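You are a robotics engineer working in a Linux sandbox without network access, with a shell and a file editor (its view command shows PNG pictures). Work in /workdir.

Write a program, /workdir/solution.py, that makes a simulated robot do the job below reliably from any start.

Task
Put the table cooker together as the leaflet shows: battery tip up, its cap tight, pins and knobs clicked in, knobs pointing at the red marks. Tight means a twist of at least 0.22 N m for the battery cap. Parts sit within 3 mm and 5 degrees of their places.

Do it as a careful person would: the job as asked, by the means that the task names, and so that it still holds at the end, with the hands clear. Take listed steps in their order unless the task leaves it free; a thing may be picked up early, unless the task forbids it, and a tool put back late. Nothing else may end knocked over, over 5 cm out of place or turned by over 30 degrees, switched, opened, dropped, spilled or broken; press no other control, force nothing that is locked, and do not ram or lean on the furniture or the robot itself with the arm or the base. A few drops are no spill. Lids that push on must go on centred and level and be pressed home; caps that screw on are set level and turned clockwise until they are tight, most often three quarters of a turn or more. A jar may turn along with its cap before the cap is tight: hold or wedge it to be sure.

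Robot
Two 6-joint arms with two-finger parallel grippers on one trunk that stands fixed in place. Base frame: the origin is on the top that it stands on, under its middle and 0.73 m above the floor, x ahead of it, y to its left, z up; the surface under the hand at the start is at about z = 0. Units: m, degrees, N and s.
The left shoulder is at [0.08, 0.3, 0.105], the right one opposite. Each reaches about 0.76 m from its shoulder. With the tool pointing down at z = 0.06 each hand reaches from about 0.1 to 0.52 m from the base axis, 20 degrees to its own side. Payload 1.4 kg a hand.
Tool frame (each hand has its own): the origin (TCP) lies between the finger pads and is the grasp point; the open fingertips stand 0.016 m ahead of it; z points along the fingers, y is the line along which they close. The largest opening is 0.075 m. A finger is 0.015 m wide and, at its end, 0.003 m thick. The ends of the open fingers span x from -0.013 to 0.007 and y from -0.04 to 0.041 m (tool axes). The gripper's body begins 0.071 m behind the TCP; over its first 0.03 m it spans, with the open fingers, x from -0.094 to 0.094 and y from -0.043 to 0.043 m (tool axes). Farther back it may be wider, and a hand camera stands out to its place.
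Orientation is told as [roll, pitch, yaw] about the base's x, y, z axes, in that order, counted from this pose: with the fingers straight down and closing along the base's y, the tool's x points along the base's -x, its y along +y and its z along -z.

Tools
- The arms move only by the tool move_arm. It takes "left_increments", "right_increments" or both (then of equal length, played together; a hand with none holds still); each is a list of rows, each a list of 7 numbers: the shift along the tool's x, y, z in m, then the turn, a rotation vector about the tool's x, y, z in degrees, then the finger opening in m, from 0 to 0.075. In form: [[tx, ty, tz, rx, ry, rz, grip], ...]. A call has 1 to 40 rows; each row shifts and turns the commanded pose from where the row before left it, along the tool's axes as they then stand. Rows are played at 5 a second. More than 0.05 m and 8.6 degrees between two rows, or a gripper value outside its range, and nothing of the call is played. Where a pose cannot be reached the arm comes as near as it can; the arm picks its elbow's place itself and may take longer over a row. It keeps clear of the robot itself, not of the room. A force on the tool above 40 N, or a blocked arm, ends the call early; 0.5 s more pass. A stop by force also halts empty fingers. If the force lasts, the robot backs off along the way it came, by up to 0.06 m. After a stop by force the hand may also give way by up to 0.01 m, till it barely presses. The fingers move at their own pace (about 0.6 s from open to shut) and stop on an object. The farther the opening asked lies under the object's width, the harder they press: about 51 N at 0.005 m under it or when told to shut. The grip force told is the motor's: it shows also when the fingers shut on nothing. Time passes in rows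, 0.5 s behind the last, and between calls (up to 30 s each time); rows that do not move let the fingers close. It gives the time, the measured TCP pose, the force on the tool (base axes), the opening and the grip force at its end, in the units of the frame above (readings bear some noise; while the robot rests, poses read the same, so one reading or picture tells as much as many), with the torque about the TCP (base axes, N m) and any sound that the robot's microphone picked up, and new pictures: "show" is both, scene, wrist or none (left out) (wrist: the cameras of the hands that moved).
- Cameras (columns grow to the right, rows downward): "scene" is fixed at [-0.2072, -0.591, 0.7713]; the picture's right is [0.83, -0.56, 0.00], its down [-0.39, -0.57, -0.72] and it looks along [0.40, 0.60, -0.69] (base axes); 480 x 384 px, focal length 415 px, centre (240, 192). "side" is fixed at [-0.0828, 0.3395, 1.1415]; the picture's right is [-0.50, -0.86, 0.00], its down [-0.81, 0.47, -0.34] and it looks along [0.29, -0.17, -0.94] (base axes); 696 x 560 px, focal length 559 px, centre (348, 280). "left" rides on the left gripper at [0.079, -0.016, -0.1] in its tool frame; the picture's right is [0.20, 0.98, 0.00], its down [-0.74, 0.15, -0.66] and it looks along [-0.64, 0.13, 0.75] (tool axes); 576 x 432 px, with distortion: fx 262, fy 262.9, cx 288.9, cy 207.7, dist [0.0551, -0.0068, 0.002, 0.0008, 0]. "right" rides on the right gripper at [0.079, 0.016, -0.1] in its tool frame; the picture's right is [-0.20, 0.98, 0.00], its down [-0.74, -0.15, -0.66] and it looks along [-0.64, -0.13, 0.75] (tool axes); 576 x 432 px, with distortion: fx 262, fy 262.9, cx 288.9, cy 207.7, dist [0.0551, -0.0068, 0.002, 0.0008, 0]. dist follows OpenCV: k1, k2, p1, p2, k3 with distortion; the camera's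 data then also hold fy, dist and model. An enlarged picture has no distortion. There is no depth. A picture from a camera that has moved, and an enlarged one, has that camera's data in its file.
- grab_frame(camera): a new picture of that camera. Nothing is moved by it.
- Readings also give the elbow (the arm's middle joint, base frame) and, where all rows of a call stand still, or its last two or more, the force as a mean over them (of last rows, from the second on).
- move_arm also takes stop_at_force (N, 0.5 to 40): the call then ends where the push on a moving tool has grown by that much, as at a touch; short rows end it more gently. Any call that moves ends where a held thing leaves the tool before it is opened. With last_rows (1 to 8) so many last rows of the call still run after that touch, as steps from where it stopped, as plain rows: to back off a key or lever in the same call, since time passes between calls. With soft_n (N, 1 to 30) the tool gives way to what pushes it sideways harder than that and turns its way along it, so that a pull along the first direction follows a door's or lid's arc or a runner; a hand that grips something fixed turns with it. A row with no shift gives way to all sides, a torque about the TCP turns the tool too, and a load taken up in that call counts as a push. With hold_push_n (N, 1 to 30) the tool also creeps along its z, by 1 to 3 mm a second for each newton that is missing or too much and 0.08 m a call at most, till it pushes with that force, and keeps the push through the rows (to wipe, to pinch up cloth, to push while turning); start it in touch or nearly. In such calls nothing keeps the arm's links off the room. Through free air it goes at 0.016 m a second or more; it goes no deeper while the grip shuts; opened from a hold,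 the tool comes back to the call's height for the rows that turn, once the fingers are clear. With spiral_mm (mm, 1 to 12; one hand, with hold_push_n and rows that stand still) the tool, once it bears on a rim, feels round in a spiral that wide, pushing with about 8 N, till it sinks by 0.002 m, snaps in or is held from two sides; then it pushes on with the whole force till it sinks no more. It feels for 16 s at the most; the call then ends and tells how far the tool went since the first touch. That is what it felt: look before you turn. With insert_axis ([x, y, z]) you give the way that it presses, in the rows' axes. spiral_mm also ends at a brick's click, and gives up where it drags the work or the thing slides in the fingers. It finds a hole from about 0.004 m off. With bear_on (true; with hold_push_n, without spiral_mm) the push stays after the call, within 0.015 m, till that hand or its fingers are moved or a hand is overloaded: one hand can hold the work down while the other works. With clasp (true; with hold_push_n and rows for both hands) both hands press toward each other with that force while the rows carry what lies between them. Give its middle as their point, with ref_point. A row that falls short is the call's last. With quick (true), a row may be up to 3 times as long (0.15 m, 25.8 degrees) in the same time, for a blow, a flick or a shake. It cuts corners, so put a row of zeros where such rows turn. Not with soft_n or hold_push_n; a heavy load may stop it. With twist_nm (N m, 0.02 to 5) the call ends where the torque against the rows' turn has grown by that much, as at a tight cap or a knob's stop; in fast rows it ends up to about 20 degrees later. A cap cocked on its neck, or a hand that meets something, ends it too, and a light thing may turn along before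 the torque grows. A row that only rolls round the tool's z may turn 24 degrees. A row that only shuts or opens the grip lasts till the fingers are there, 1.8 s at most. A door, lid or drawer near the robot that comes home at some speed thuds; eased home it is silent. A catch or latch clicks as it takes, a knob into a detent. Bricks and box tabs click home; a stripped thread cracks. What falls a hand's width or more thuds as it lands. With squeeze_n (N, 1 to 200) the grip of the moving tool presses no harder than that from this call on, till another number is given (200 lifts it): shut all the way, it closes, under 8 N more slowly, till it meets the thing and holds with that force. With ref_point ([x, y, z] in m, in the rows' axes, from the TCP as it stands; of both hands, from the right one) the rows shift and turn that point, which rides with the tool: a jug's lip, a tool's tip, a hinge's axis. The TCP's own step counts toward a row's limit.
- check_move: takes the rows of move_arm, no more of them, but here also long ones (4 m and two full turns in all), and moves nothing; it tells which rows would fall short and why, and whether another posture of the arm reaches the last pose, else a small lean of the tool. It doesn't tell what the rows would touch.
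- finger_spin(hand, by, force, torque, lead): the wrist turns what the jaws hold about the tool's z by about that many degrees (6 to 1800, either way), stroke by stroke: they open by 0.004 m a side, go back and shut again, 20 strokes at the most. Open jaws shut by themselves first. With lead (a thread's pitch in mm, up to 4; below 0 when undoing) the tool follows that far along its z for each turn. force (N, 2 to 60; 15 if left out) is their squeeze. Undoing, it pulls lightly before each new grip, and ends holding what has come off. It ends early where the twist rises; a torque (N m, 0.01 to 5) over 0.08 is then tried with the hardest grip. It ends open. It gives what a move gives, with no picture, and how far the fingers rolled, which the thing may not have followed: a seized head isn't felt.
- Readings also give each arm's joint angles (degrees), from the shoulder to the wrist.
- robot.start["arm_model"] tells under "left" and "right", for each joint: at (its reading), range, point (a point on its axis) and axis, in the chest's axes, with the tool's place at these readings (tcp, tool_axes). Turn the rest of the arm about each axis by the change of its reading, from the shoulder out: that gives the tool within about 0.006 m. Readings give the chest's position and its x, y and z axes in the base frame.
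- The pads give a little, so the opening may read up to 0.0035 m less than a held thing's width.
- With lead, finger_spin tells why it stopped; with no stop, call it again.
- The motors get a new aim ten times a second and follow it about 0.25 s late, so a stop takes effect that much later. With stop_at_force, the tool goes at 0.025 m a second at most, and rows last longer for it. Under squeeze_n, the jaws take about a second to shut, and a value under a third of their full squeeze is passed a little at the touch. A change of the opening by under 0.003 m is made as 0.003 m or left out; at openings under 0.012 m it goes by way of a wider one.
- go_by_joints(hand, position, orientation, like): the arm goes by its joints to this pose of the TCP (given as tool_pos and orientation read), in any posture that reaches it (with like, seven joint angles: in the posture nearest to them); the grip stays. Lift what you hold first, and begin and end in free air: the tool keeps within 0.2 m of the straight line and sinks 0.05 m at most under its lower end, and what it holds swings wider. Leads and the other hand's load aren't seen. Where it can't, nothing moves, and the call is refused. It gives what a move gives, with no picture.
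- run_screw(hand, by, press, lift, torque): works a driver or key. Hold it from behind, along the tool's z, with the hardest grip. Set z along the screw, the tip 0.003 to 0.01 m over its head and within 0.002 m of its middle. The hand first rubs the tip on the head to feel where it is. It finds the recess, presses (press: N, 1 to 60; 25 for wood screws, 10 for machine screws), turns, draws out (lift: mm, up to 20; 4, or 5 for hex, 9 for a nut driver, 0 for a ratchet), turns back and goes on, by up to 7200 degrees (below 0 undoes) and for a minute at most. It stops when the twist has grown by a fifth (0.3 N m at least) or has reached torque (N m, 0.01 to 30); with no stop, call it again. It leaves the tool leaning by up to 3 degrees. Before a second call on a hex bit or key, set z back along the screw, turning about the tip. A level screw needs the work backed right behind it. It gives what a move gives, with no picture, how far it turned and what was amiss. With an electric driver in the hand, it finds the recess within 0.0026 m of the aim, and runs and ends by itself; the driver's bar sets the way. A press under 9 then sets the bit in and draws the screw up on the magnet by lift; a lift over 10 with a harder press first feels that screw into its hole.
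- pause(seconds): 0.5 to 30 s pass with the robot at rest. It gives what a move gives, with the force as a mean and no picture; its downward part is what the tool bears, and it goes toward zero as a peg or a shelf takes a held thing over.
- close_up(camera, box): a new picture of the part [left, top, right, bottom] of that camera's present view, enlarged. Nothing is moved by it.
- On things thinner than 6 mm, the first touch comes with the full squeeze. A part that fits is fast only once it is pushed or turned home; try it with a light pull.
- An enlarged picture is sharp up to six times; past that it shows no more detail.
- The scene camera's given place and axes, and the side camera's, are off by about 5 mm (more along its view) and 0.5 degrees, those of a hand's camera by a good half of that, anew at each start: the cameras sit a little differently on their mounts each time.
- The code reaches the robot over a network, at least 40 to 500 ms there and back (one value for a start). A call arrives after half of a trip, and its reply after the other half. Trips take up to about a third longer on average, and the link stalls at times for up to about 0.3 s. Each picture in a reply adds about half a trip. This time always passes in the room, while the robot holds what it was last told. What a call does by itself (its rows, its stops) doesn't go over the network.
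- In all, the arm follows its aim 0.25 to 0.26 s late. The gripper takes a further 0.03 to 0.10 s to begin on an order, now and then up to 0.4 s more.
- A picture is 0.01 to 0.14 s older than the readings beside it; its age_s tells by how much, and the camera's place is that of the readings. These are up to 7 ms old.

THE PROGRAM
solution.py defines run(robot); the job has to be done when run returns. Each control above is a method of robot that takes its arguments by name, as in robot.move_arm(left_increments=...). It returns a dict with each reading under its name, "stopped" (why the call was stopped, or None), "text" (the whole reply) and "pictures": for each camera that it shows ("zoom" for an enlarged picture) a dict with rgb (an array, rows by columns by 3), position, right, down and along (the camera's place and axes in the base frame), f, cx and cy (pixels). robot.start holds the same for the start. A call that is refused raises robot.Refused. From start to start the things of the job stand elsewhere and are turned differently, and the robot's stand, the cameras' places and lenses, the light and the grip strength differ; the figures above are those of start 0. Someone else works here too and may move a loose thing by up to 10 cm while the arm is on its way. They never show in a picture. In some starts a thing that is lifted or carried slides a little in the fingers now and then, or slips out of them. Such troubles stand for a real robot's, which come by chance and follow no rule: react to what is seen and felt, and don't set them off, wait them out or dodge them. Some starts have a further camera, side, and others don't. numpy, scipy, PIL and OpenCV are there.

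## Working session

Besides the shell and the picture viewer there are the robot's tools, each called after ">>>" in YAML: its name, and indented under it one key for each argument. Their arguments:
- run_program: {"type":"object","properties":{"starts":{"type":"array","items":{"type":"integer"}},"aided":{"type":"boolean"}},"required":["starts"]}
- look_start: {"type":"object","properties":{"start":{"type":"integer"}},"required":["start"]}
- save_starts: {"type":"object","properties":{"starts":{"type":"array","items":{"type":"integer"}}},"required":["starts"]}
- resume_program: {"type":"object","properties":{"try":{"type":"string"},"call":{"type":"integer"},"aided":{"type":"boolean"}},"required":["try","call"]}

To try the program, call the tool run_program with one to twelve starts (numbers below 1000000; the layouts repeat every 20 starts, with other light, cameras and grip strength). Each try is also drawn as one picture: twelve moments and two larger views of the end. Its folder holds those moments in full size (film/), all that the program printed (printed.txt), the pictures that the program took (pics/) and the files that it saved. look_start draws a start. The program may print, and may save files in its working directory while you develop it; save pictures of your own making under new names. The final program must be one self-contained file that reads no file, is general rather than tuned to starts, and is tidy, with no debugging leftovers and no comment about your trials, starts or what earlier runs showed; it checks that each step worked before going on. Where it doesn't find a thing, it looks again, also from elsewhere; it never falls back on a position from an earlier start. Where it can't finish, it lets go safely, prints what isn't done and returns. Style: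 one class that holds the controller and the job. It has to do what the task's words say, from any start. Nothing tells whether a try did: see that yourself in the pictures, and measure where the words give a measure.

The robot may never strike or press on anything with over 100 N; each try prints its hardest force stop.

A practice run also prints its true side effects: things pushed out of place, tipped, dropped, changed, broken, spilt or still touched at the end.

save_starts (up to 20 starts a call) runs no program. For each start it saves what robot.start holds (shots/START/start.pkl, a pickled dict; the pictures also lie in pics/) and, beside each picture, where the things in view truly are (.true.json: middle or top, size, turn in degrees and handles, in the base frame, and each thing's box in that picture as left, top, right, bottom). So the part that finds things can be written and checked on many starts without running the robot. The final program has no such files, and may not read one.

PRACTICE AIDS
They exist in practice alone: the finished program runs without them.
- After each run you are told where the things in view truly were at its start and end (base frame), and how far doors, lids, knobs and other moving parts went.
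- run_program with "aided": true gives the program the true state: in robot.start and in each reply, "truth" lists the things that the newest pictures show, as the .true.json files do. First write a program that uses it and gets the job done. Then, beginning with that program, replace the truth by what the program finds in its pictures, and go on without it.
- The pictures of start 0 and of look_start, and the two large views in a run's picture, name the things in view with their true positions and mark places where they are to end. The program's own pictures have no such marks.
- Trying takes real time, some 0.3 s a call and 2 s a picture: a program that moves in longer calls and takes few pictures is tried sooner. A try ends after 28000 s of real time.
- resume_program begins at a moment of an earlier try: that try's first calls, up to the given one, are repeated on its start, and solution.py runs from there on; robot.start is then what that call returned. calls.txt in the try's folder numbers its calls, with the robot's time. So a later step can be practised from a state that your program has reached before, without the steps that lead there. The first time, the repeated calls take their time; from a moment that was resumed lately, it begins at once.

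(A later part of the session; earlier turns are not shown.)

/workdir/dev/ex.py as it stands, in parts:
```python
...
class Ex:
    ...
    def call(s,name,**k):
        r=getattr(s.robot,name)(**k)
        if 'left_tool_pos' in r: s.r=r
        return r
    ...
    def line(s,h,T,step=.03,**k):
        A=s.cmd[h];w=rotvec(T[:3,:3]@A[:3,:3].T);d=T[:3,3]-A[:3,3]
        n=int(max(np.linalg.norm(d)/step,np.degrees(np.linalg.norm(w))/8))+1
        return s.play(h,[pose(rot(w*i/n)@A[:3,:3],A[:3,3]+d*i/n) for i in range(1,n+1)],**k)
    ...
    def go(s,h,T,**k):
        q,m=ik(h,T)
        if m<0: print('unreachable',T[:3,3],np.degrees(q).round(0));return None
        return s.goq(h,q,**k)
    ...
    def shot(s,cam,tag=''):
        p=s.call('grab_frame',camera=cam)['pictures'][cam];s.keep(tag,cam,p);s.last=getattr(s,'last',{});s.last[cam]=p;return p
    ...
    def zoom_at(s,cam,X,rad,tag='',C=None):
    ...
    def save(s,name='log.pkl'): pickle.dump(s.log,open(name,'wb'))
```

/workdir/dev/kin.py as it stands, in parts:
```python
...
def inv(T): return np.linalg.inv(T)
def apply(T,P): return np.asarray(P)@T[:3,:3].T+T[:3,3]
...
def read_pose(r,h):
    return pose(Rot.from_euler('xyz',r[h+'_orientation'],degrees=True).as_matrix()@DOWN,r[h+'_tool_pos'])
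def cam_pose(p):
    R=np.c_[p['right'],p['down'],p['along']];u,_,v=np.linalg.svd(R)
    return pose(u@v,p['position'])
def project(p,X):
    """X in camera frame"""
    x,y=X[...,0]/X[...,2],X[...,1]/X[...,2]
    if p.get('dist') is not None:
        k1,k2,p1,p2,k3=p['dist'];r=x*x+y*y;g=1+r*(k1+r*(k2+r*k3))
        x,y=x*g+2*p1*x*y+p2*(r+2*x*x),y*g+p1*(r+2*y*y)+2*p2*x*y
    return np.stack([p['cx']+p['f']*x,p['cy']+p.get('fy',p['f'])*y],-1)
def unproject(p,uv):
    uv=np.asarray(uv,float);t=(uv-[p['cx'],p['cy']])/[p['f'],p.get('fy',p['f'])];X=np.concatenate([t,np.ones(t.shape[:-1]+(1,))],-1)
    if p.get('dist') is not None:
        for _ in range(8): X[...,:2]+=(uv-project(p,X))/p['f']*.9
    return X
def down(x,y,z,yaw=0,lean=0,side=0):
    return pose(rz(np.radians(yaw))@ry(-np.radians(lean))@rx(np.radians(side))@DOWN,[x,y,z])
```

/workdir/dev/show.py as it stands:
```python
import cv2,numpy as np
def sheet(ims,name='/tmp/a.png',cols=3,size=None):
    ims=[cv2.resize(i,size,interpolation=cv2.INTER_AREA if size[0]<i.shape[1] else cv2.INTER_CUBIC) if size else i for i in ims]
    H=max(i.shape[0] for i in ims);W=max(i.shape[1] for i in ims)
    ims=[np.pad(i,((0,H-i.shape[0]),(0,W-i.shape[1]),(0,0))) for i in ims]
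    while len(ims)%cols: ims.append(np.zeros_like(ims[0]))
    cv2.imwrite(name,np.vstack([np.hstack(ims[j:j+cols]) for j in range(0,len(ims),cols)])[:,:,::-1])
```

View /tmp/a.png

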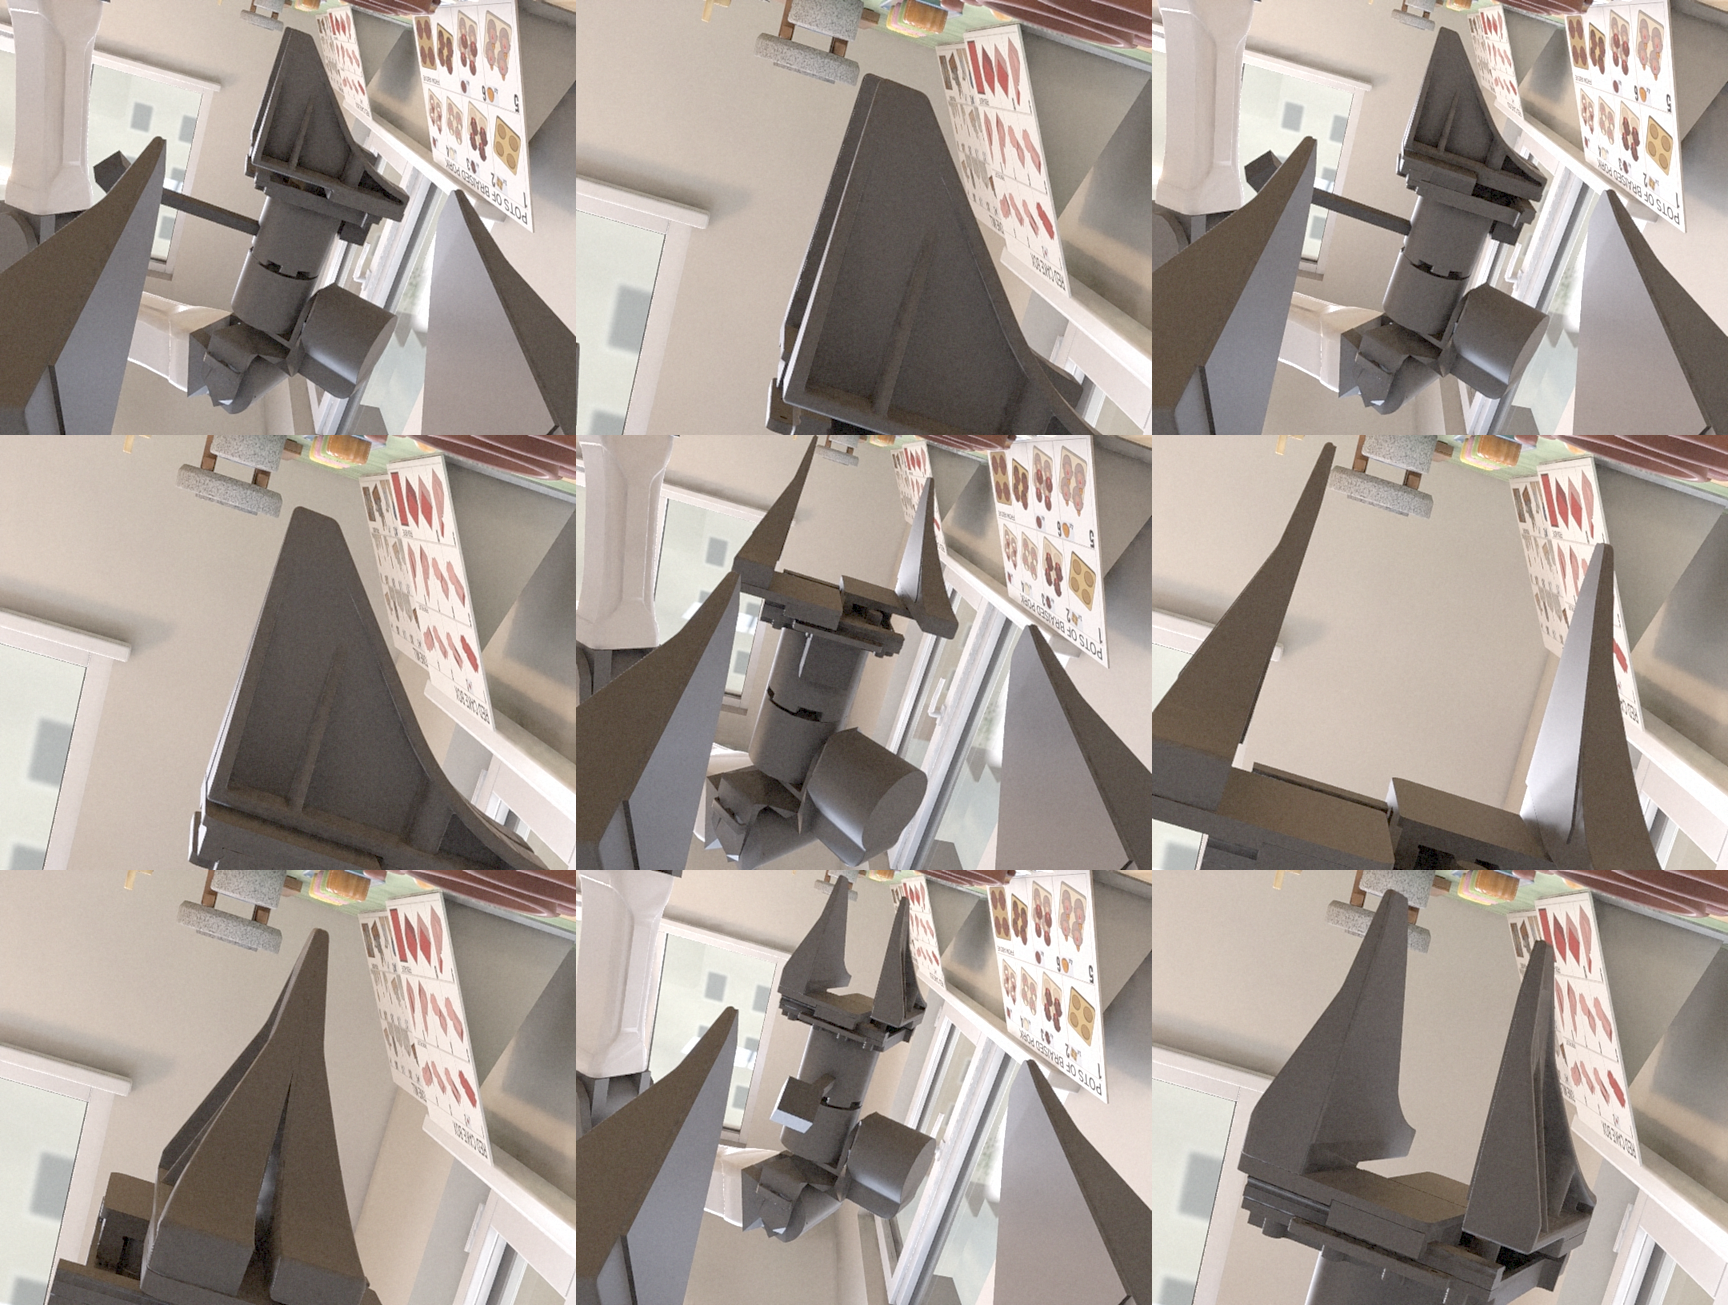

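```bash
cd /workdir/dev; cat >> show.py <<'E'
from kin import *
def rectify(pic,T,o,a,b,ra,rb,s=4,grid=10,gamma=.6):
    """T: frame in camera; plane o + u a + v b (mm); u to the right, v upward"""
    u=np.arange(ra[0]*s,ra[1]*s)/s;v=np.arange(rb[1]*s,rb[0]*s,-1)/s;U,V=np.meshgrid(u,v)
    X=(np.array(o)+U[...,None]*a+V[...,None]*b)*1e-3;uv=project(pic,apply(T,X)).astype(np.float32)-.5
    im=cv2.remap((255*(pic['rgb']/255.)**gamma).astype(np.uint8),uv[...,0],uv[...,1],cv2.INTER_CUBIC);ov=im.copy()
    for x in range(int(np.ceil(ra[0]/grid))*grid,ra[1],grid):
        c=int((x-ra[0])*s);cv2.line(ov,(c,0),(c,9999),(255,0,0) if x==0 else(0,255,255),1);cv2.putText(im,str(x),(c+1,12),0,.35,(255,0,0))
    for y in range(int(np.ceil(rb[0]/grid))*grid,rb[1],grid):
        c=int((rb[1]-y)*s);cv2.line(ov,(0,c),(9999,c),(255,0,0) if y==0 else(0,255,255),1);cv2.putText(im,str(y),(1,c-1),0,.35,(255,0,0))
    return cv2.addWeighted(im,.7,ov,.3,0)
E
python3 - <<'E'
import pickle;from show import *
L=pickle.load(open('../runs/006_start13/log.pkl','rb'))
def T(i): return inv(cam_pose(L[i]['pic']))@read_pose(L[i]['r'],'right')
sheet([rectify(L[2]['pic'],T(2),[0,0,0],[1,0,0],[0,0,1],(-180,110),(-290,30),3.2,20),rectify(L[4]['pic'],T(4),[-44,0,0],[0,1,0],[0,0,1],(-130,130),(-290,30),3.2,20)],cols=2)
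sheet([rectify(L[3]['pic'],T(3),[0,0,0],[1,0,0],[0,0,1],(-100,30),(-85,30),6.5,10),rectify(L[5]['pic'],T(5),[-3,0,0],[0,1,0],[0,0,1],(-70,70),(-85,30),6.5,10)],'/tmp/b.png',cols=2)
E
```

```text
(no output)
```

View /tmp/a.png

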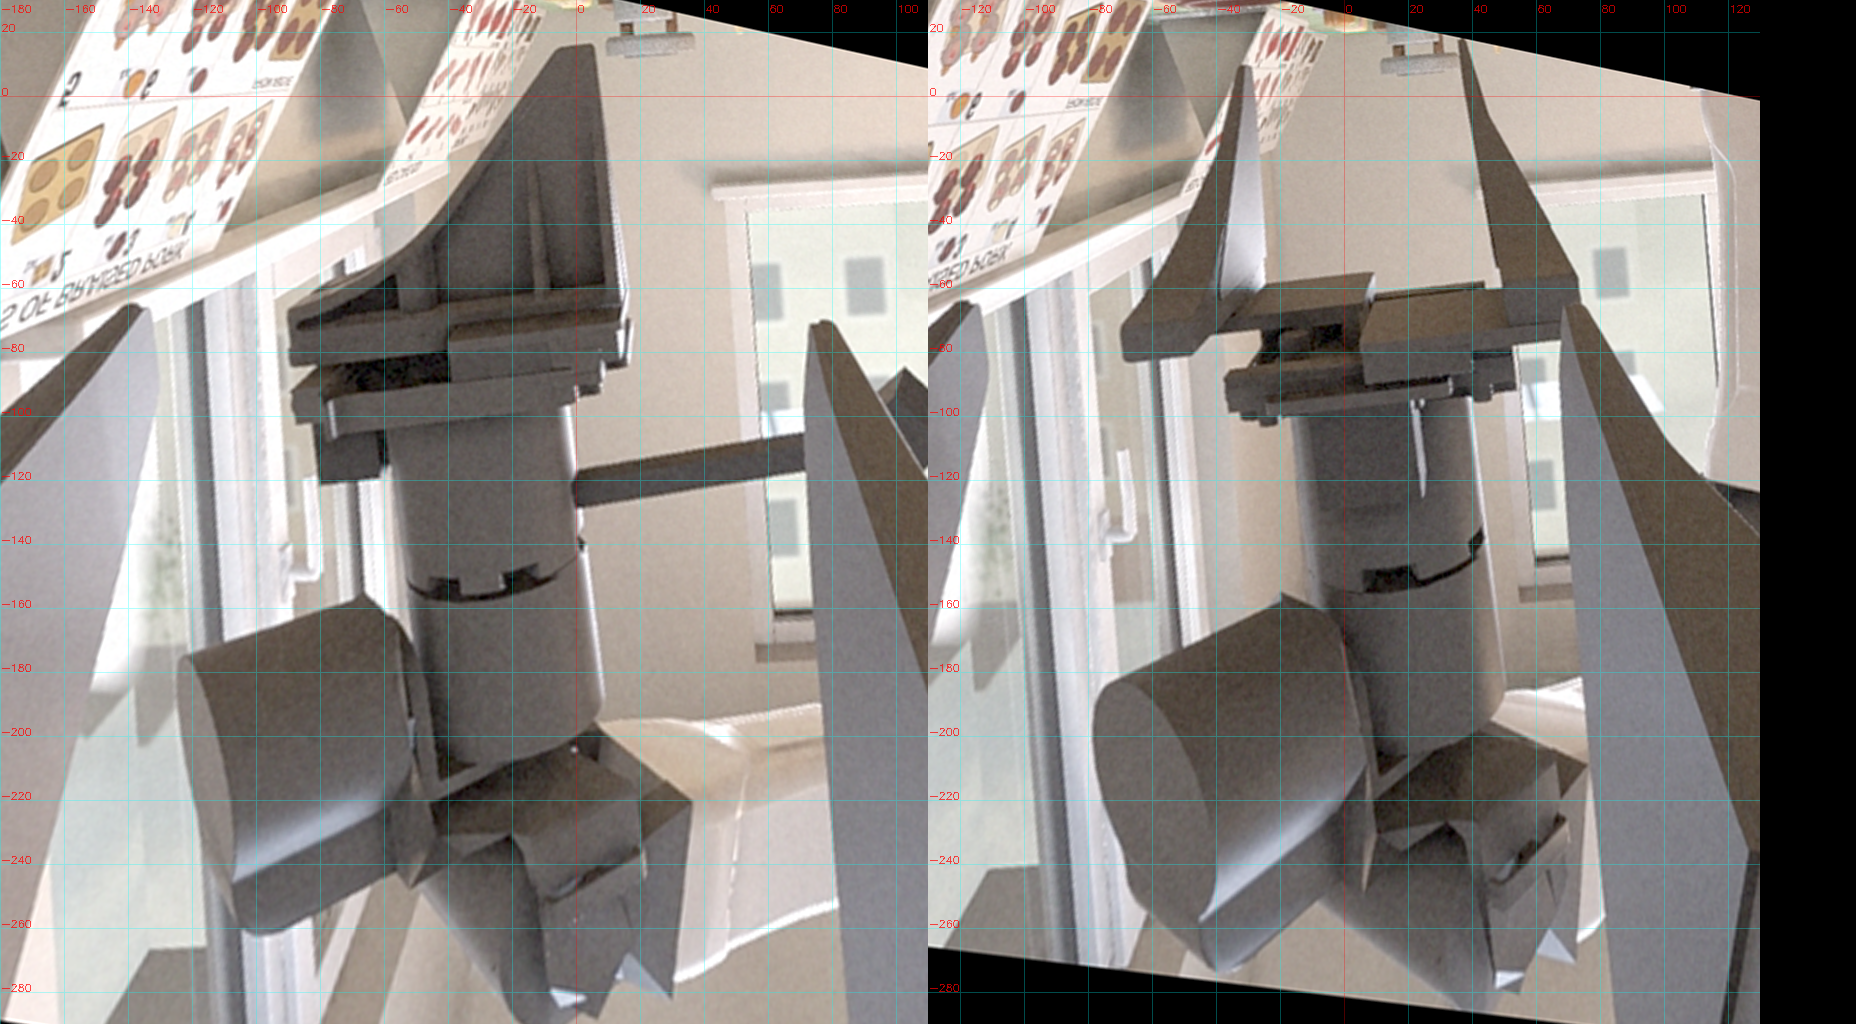

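View /tmp/b.png

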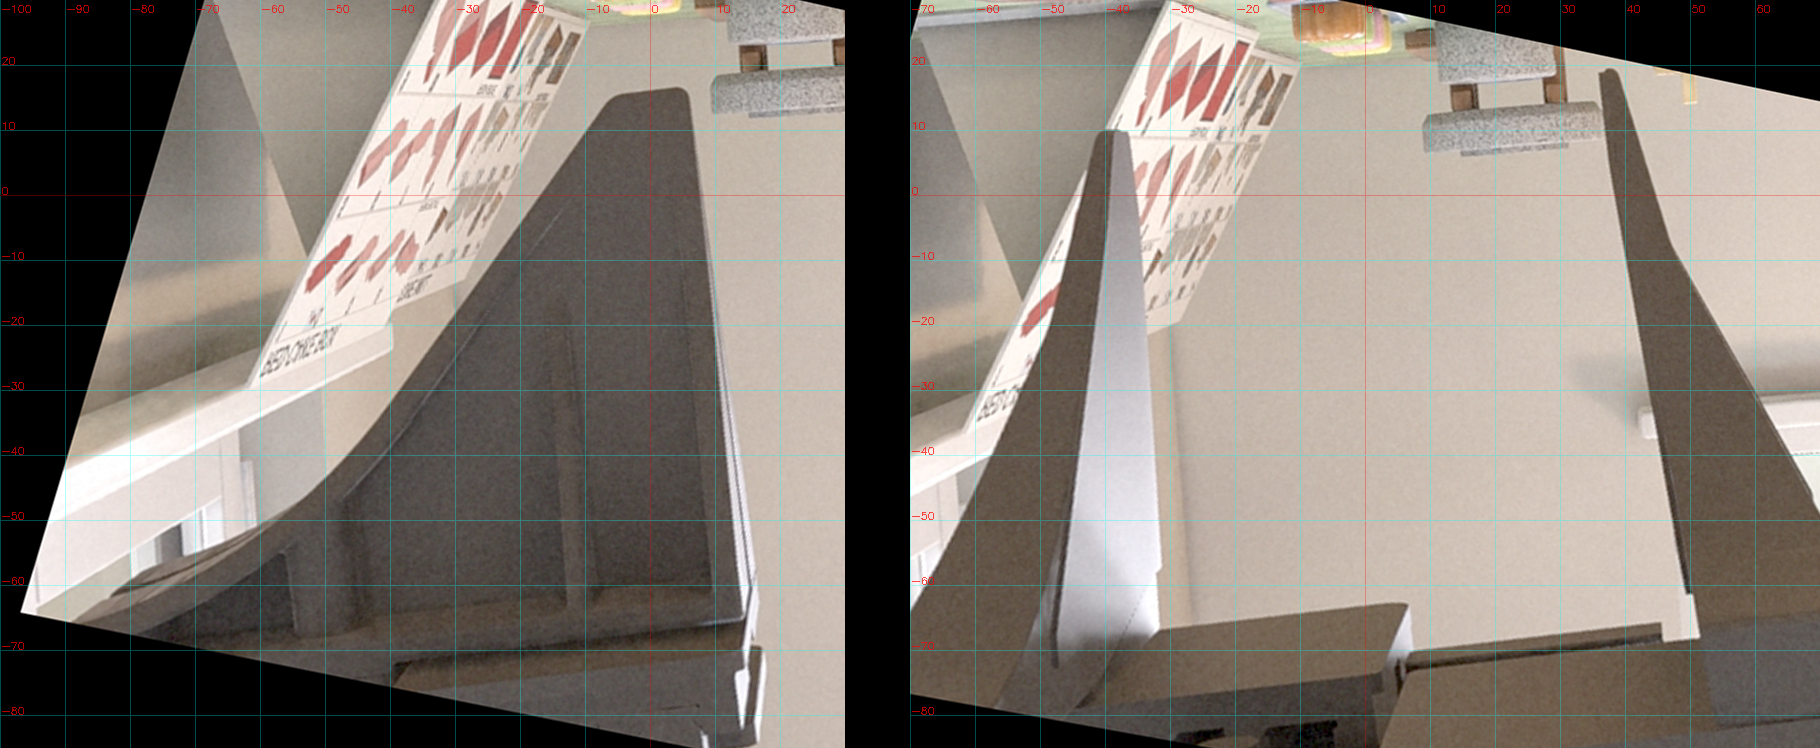

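```bash
cd /workdir/dev
python3 - <<'E'
import pickle;from show import *
ims=[]
for i in (0,1,2,3,9,13,16,19):
    p=pickle.load(open(f'../shots/{i}/start.pkl','rb'))['pictures']['side']
    ims.append(rectify(p,inv(cam_pose(p)),[0,0,0],[0,-1,0],[1,0,0],(-850,700),(-200,800),.6,100,.8))
sheet(ims,cols=2)
E
```

```text
(no output)
```

View /tmp/a.png

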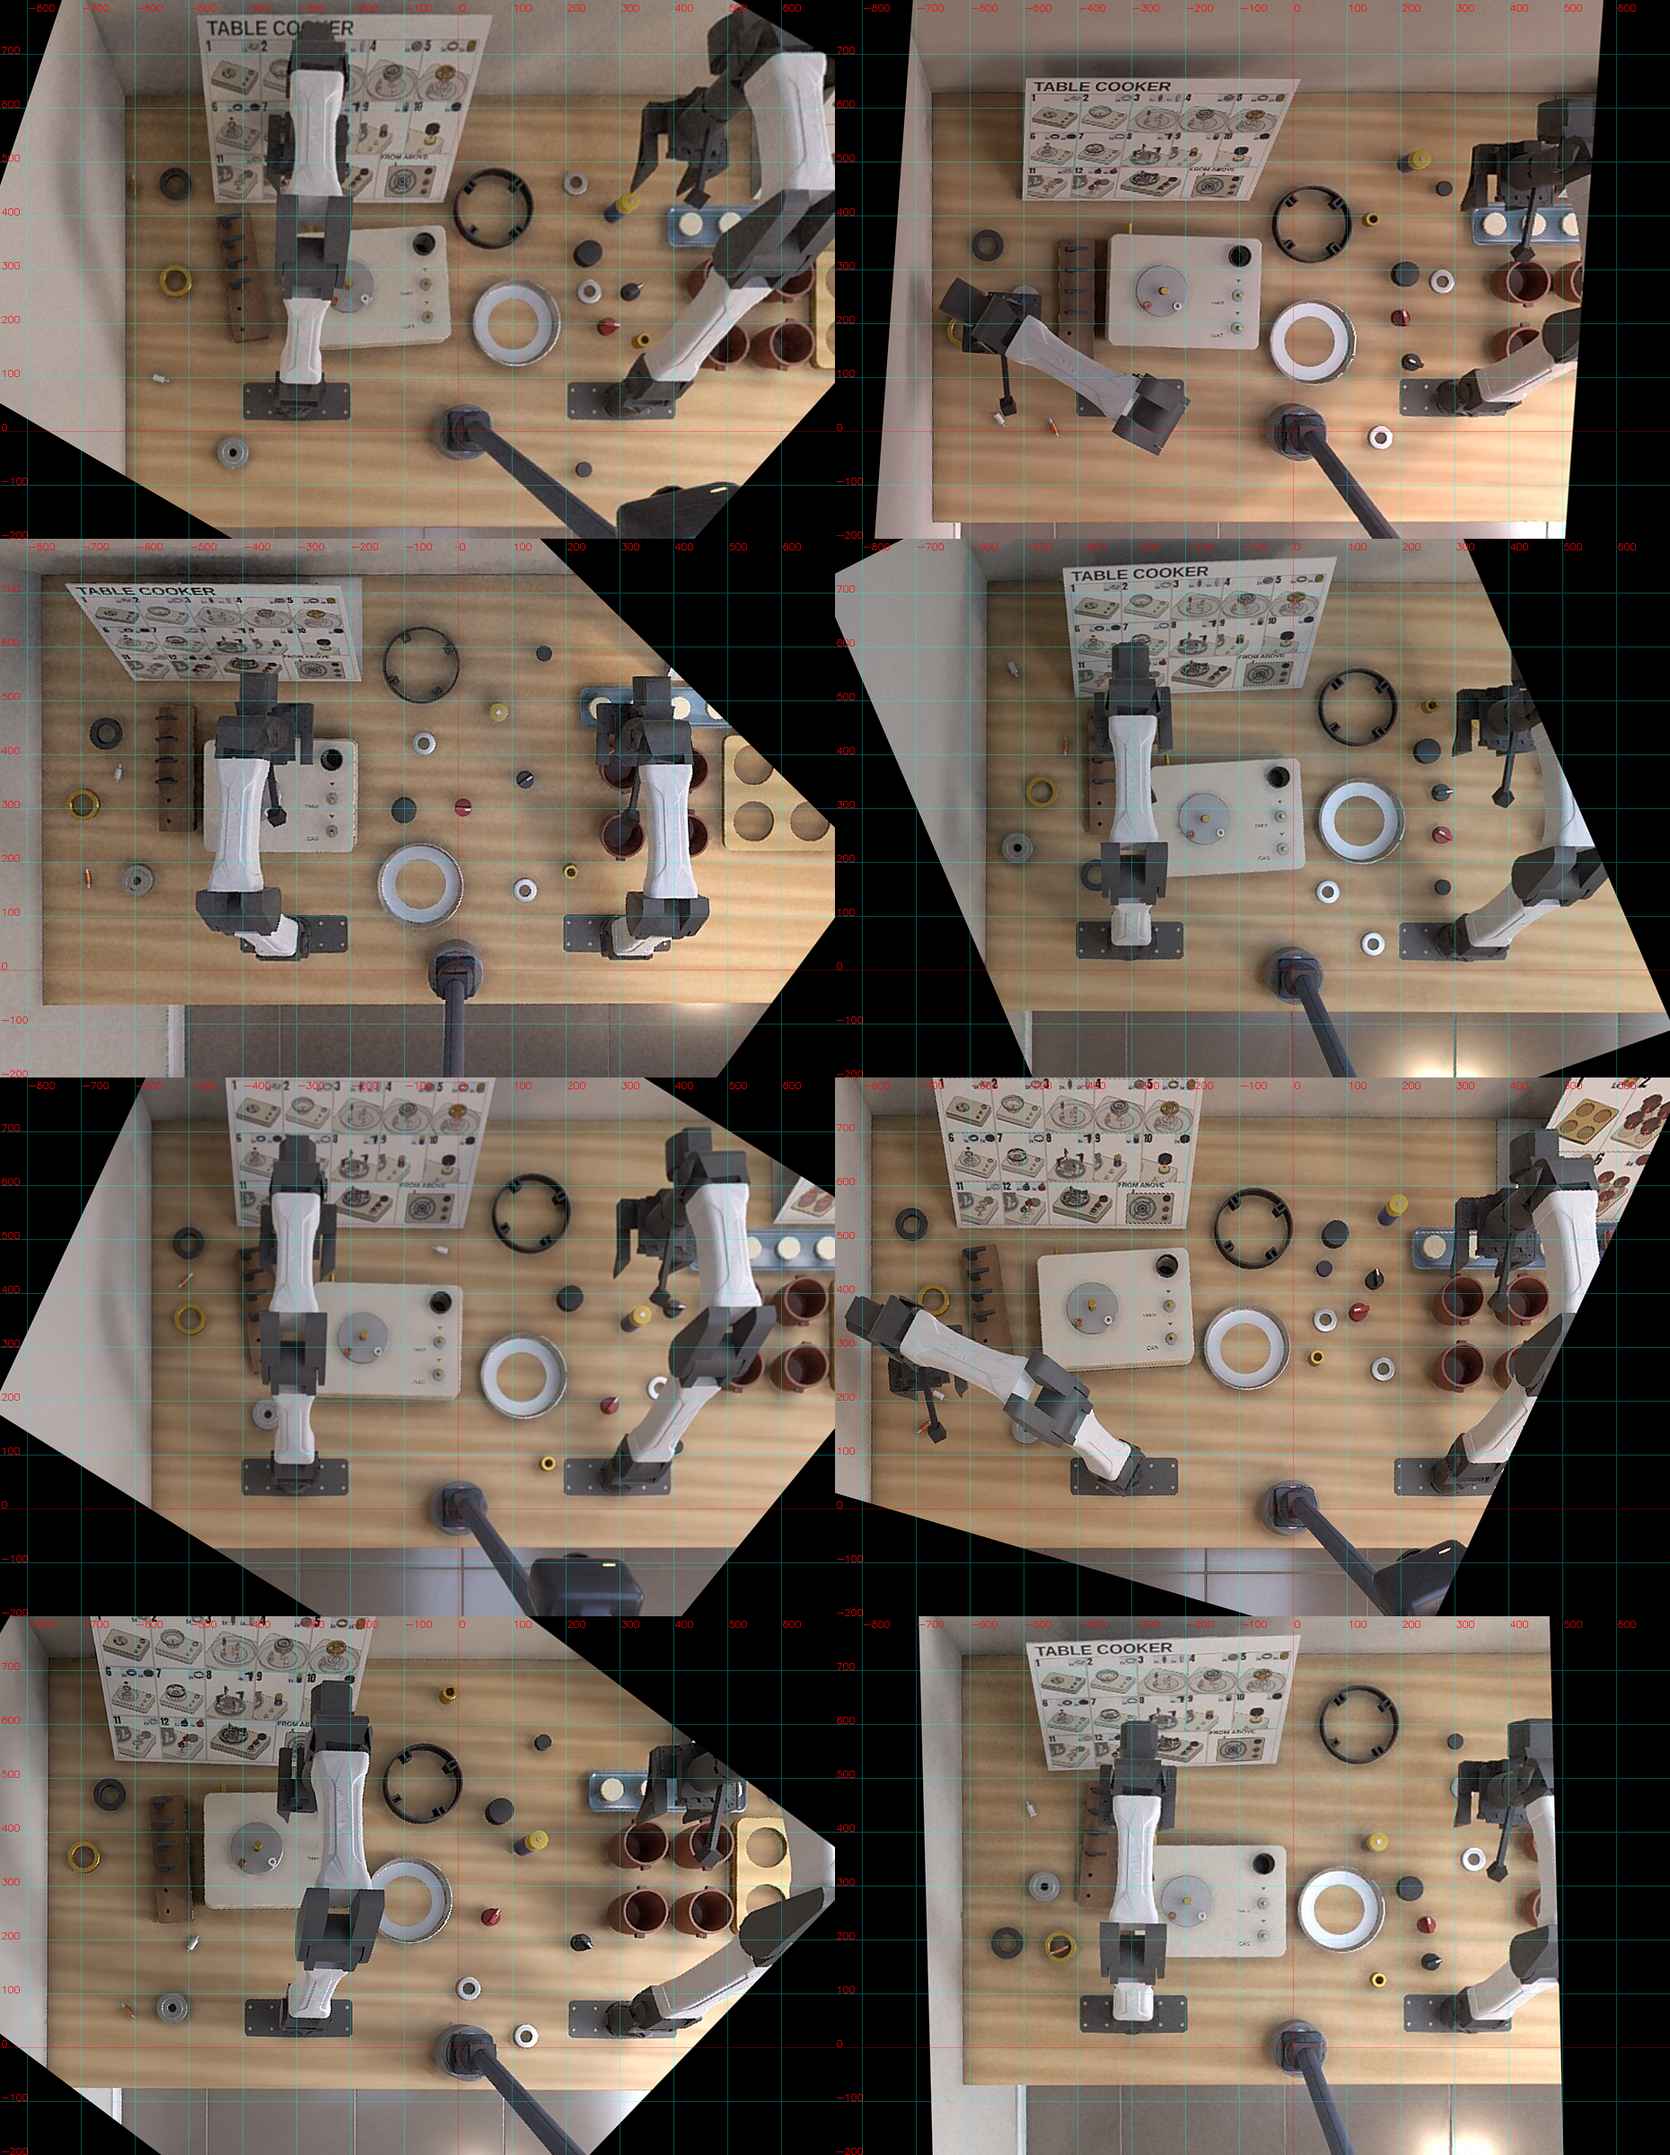

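```bash
cd /workdir
cat > solution.py <<'E'
import sys,os,time
sys.path.insert(0,'/workdir/dev')
from ex import *
def run(robot):
    e=Ex(robot);st=robot.start
    tr={t['name']:np.array(t['centre']) for t in st['truth']}
    def back(u,v,z):
        p=st['pictures']['side'];C=cam_pose(p);d=C[:3,:3]@unproject(p,[u,v]);return C[:3,3]+d*(z-C[2,3])/d[2]
    tr.update(cap=back(311,325,.012),knobr=back(279,358,.015),knobb=back(259,407,.015),copper=back(437,140,.005),collar=np.array([.414,.059,.004]),rest=np.array([.35,.516,.035]))
    def look(h,T,names):
        e.go(h,T);e.call('pause',seconds=1);e.shot(h,'wide')
        for n,r in names: e.zoom_at(h,tr[n],r+.012,n);e.log[-1]['X']=tr[n]
    e.line('right',down(.3,-.25,.15));e.line('left',down(.28,.35,.16))
    e.go('right',down(.24,-.16,.15,35,40))
    look('right',down(.22,-.15,.075,45,50),[('cap',.02),('knobr',.02),('collar',.02),('table cooker',.13),('wind guard',.06)])
    look('right',down(.28,-.17,.075,15,50),[('knobb',.02),('battery',.035),('crown cover',.015),('wind guard',.06)])
    look('right',down(.16,-.1,.07,85,50),[('drip pan',.07),('cap',.02),('knobr',.02)])
    e.go('right',down(.24,-.16,.16,35,40))
    look('right',down(.42,-.05,.15,35,15),[('wind guard',.06),('battery',.035),('crown cover',.015)])
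    look('right',down(.5,.02,.12,35,25),[('wind guard',.06)])
    look('right',down(.5,-.18,.07,15,30),[('crown cover',.015)])
    e.go('right',down(.4,-.17,.16,15,20))
    look('right',down(.3,-.02,.12,50,0),[('cap',.02),('knobr',.02),('collar',.02),('table cooker',.13)])
    look('right',down(.17,.02,.14,70,0),[('drip pan',.07)])
    e.go('left',down(.22,.48,.16,35,30))
    look('left',down(.24,.52,.075,15,50),[('rest',.03),('flame ring cover',.025),('spark plug',.015),('brass flame ring',.025)])
    look('left',down(.14,.52,.06,70,50),[('burner head',.025),('brass flame ring',.025),('copper',.015)])
    e.go('left',down(.22,.48,.16,35,30))
    look('left',down(.28,.51,.11,10,15),[('rest',.03),('flame ring cover',.025),('spark plug',.015)])
    look('left',down(.36,.58,.12,30,10),[('flame ring cover',.025),('spark plug',.015),('brass flame ring',.025)])
    look('left',down(.30,.56,.13,-30,10),[('rest',.03)])
    e.save()
E
```

```text
(no output)
```

>>> run_program:
  starts: [2]
  aided: true

```text
start 2: the program ran to its end; ended at 66 s after 81 calls; force stops 0; side effects: none; picture: runs/007_start2/film.png
truly, at the start (base frame, m): table cooker middle [0.336, 0.315, 0.044], turned -90.0 degrees; drip pan middle [0.153, 0.065, 0.009], turned 91.0 degrees; burner head middle [0.164, 0.585, 0.01], turned -53.0 degrees; inner flame crown middle [0.178, -0.212, 0.011], turned 147.0 degrees; brass flame ring middle [0.302, 0.687, 0.006], turned 112.0 degrees; flame ring cover middle [0.433, 0.644, 0.006], turned 99.0 degrees; crown cover middle [0.58, -0.164, 0.007], turned -138.0 degrees; wind guard middle [0.559, 0.062, 0.011], turned 165.0 degrees; pot rest middle [0.464, 0.515, 0.032], turned -90.0 degrees; pot rest middle [0.426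, 0.516, 0.032], turned -90.0 degrees; pot rest middle [0.388, 0.516, 0.032], turned -90.0 degrees; pot rest middle [0.35, 0.516, 0.032], turned -90.0 degrees; battery middle [0.474, -0.078, 0.031], turned 123.0 degrees; knob collar middle [0.414, 0.059, 0.004], turned 110.0 degrees; knob collar middle [0.141, -0.128, 0.004], turned 126.0 degrees; spark plug middle [0.361, 0.623, 0.006], turned -12.0 degrees
truly, at the end (base frame, m): table cooker middle [0.336, 0.315, 0.044], turned -90.0 degrees; drip pan middle [0.153, 0.065, 0.009], turned 91.0 degrees; burner head middle [0.164, 0.585, 0.01], turned -53.0 degrees; inner flame crown middle [0.178, -0.212, 0.011], turned 147.0 degrees; brass flame ring middle [0.302, 0.687, 0.006], turned 112.0 degrees; flame ring cover middle [0.433, 0.644, 0.006], turned 99.0 degrees; crown cover middle [0.58, -0.164, 0.007], turned -138.0 degrees; wind guard middle [0.559, 0.062, 0.011], turned 165.0 degrees; pot rest middle [0.464, 0.515, 0.032], turned -90.0 degrees; pot rest middle [0.426, 0.516, 0.032], turned -90.0 degrees; pot rest middle [0.388, 0.516, 0.032], turned -90.0 degrees; pot rest middle [0.35, 0.516, 0.032], turned -90.0 degrees; battery middle [0.437, -0.134, 0.031], turned 125.0 degrees; knob collar middle [0.414, 0.059, 0.004], turned 110.0 degrees; knob collar middle [0.141, -0.128, 0.004], turned 126.0 degrees; spark plug middle [0.361, 0.623, 0.006], turned -12.0 degrees
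unreachable [0.5  0.02 0.12] [36. 61. 14. 80.  0.  1.]
```

```bash
cd /workdir/dev; python3 - <<'E'
import pickle;from show import *
L=pickle.load(open('../runs/007_start2/log.pkl','rb'))
def g(i):
    im=(255*(L[i]['pic']['rgb']/255.)**.6).astype(np.uint8);cv2.putText(im,f"{i} {L[i]['tag']}",(5,30),0,1,(0,255,0),2);return im
sheet([g(i) for i in range(len(L)) if L[i]['tag'] not in('wide','table cooker')],cols=6,size=(330,248))
E
```

```text
(no output)
```

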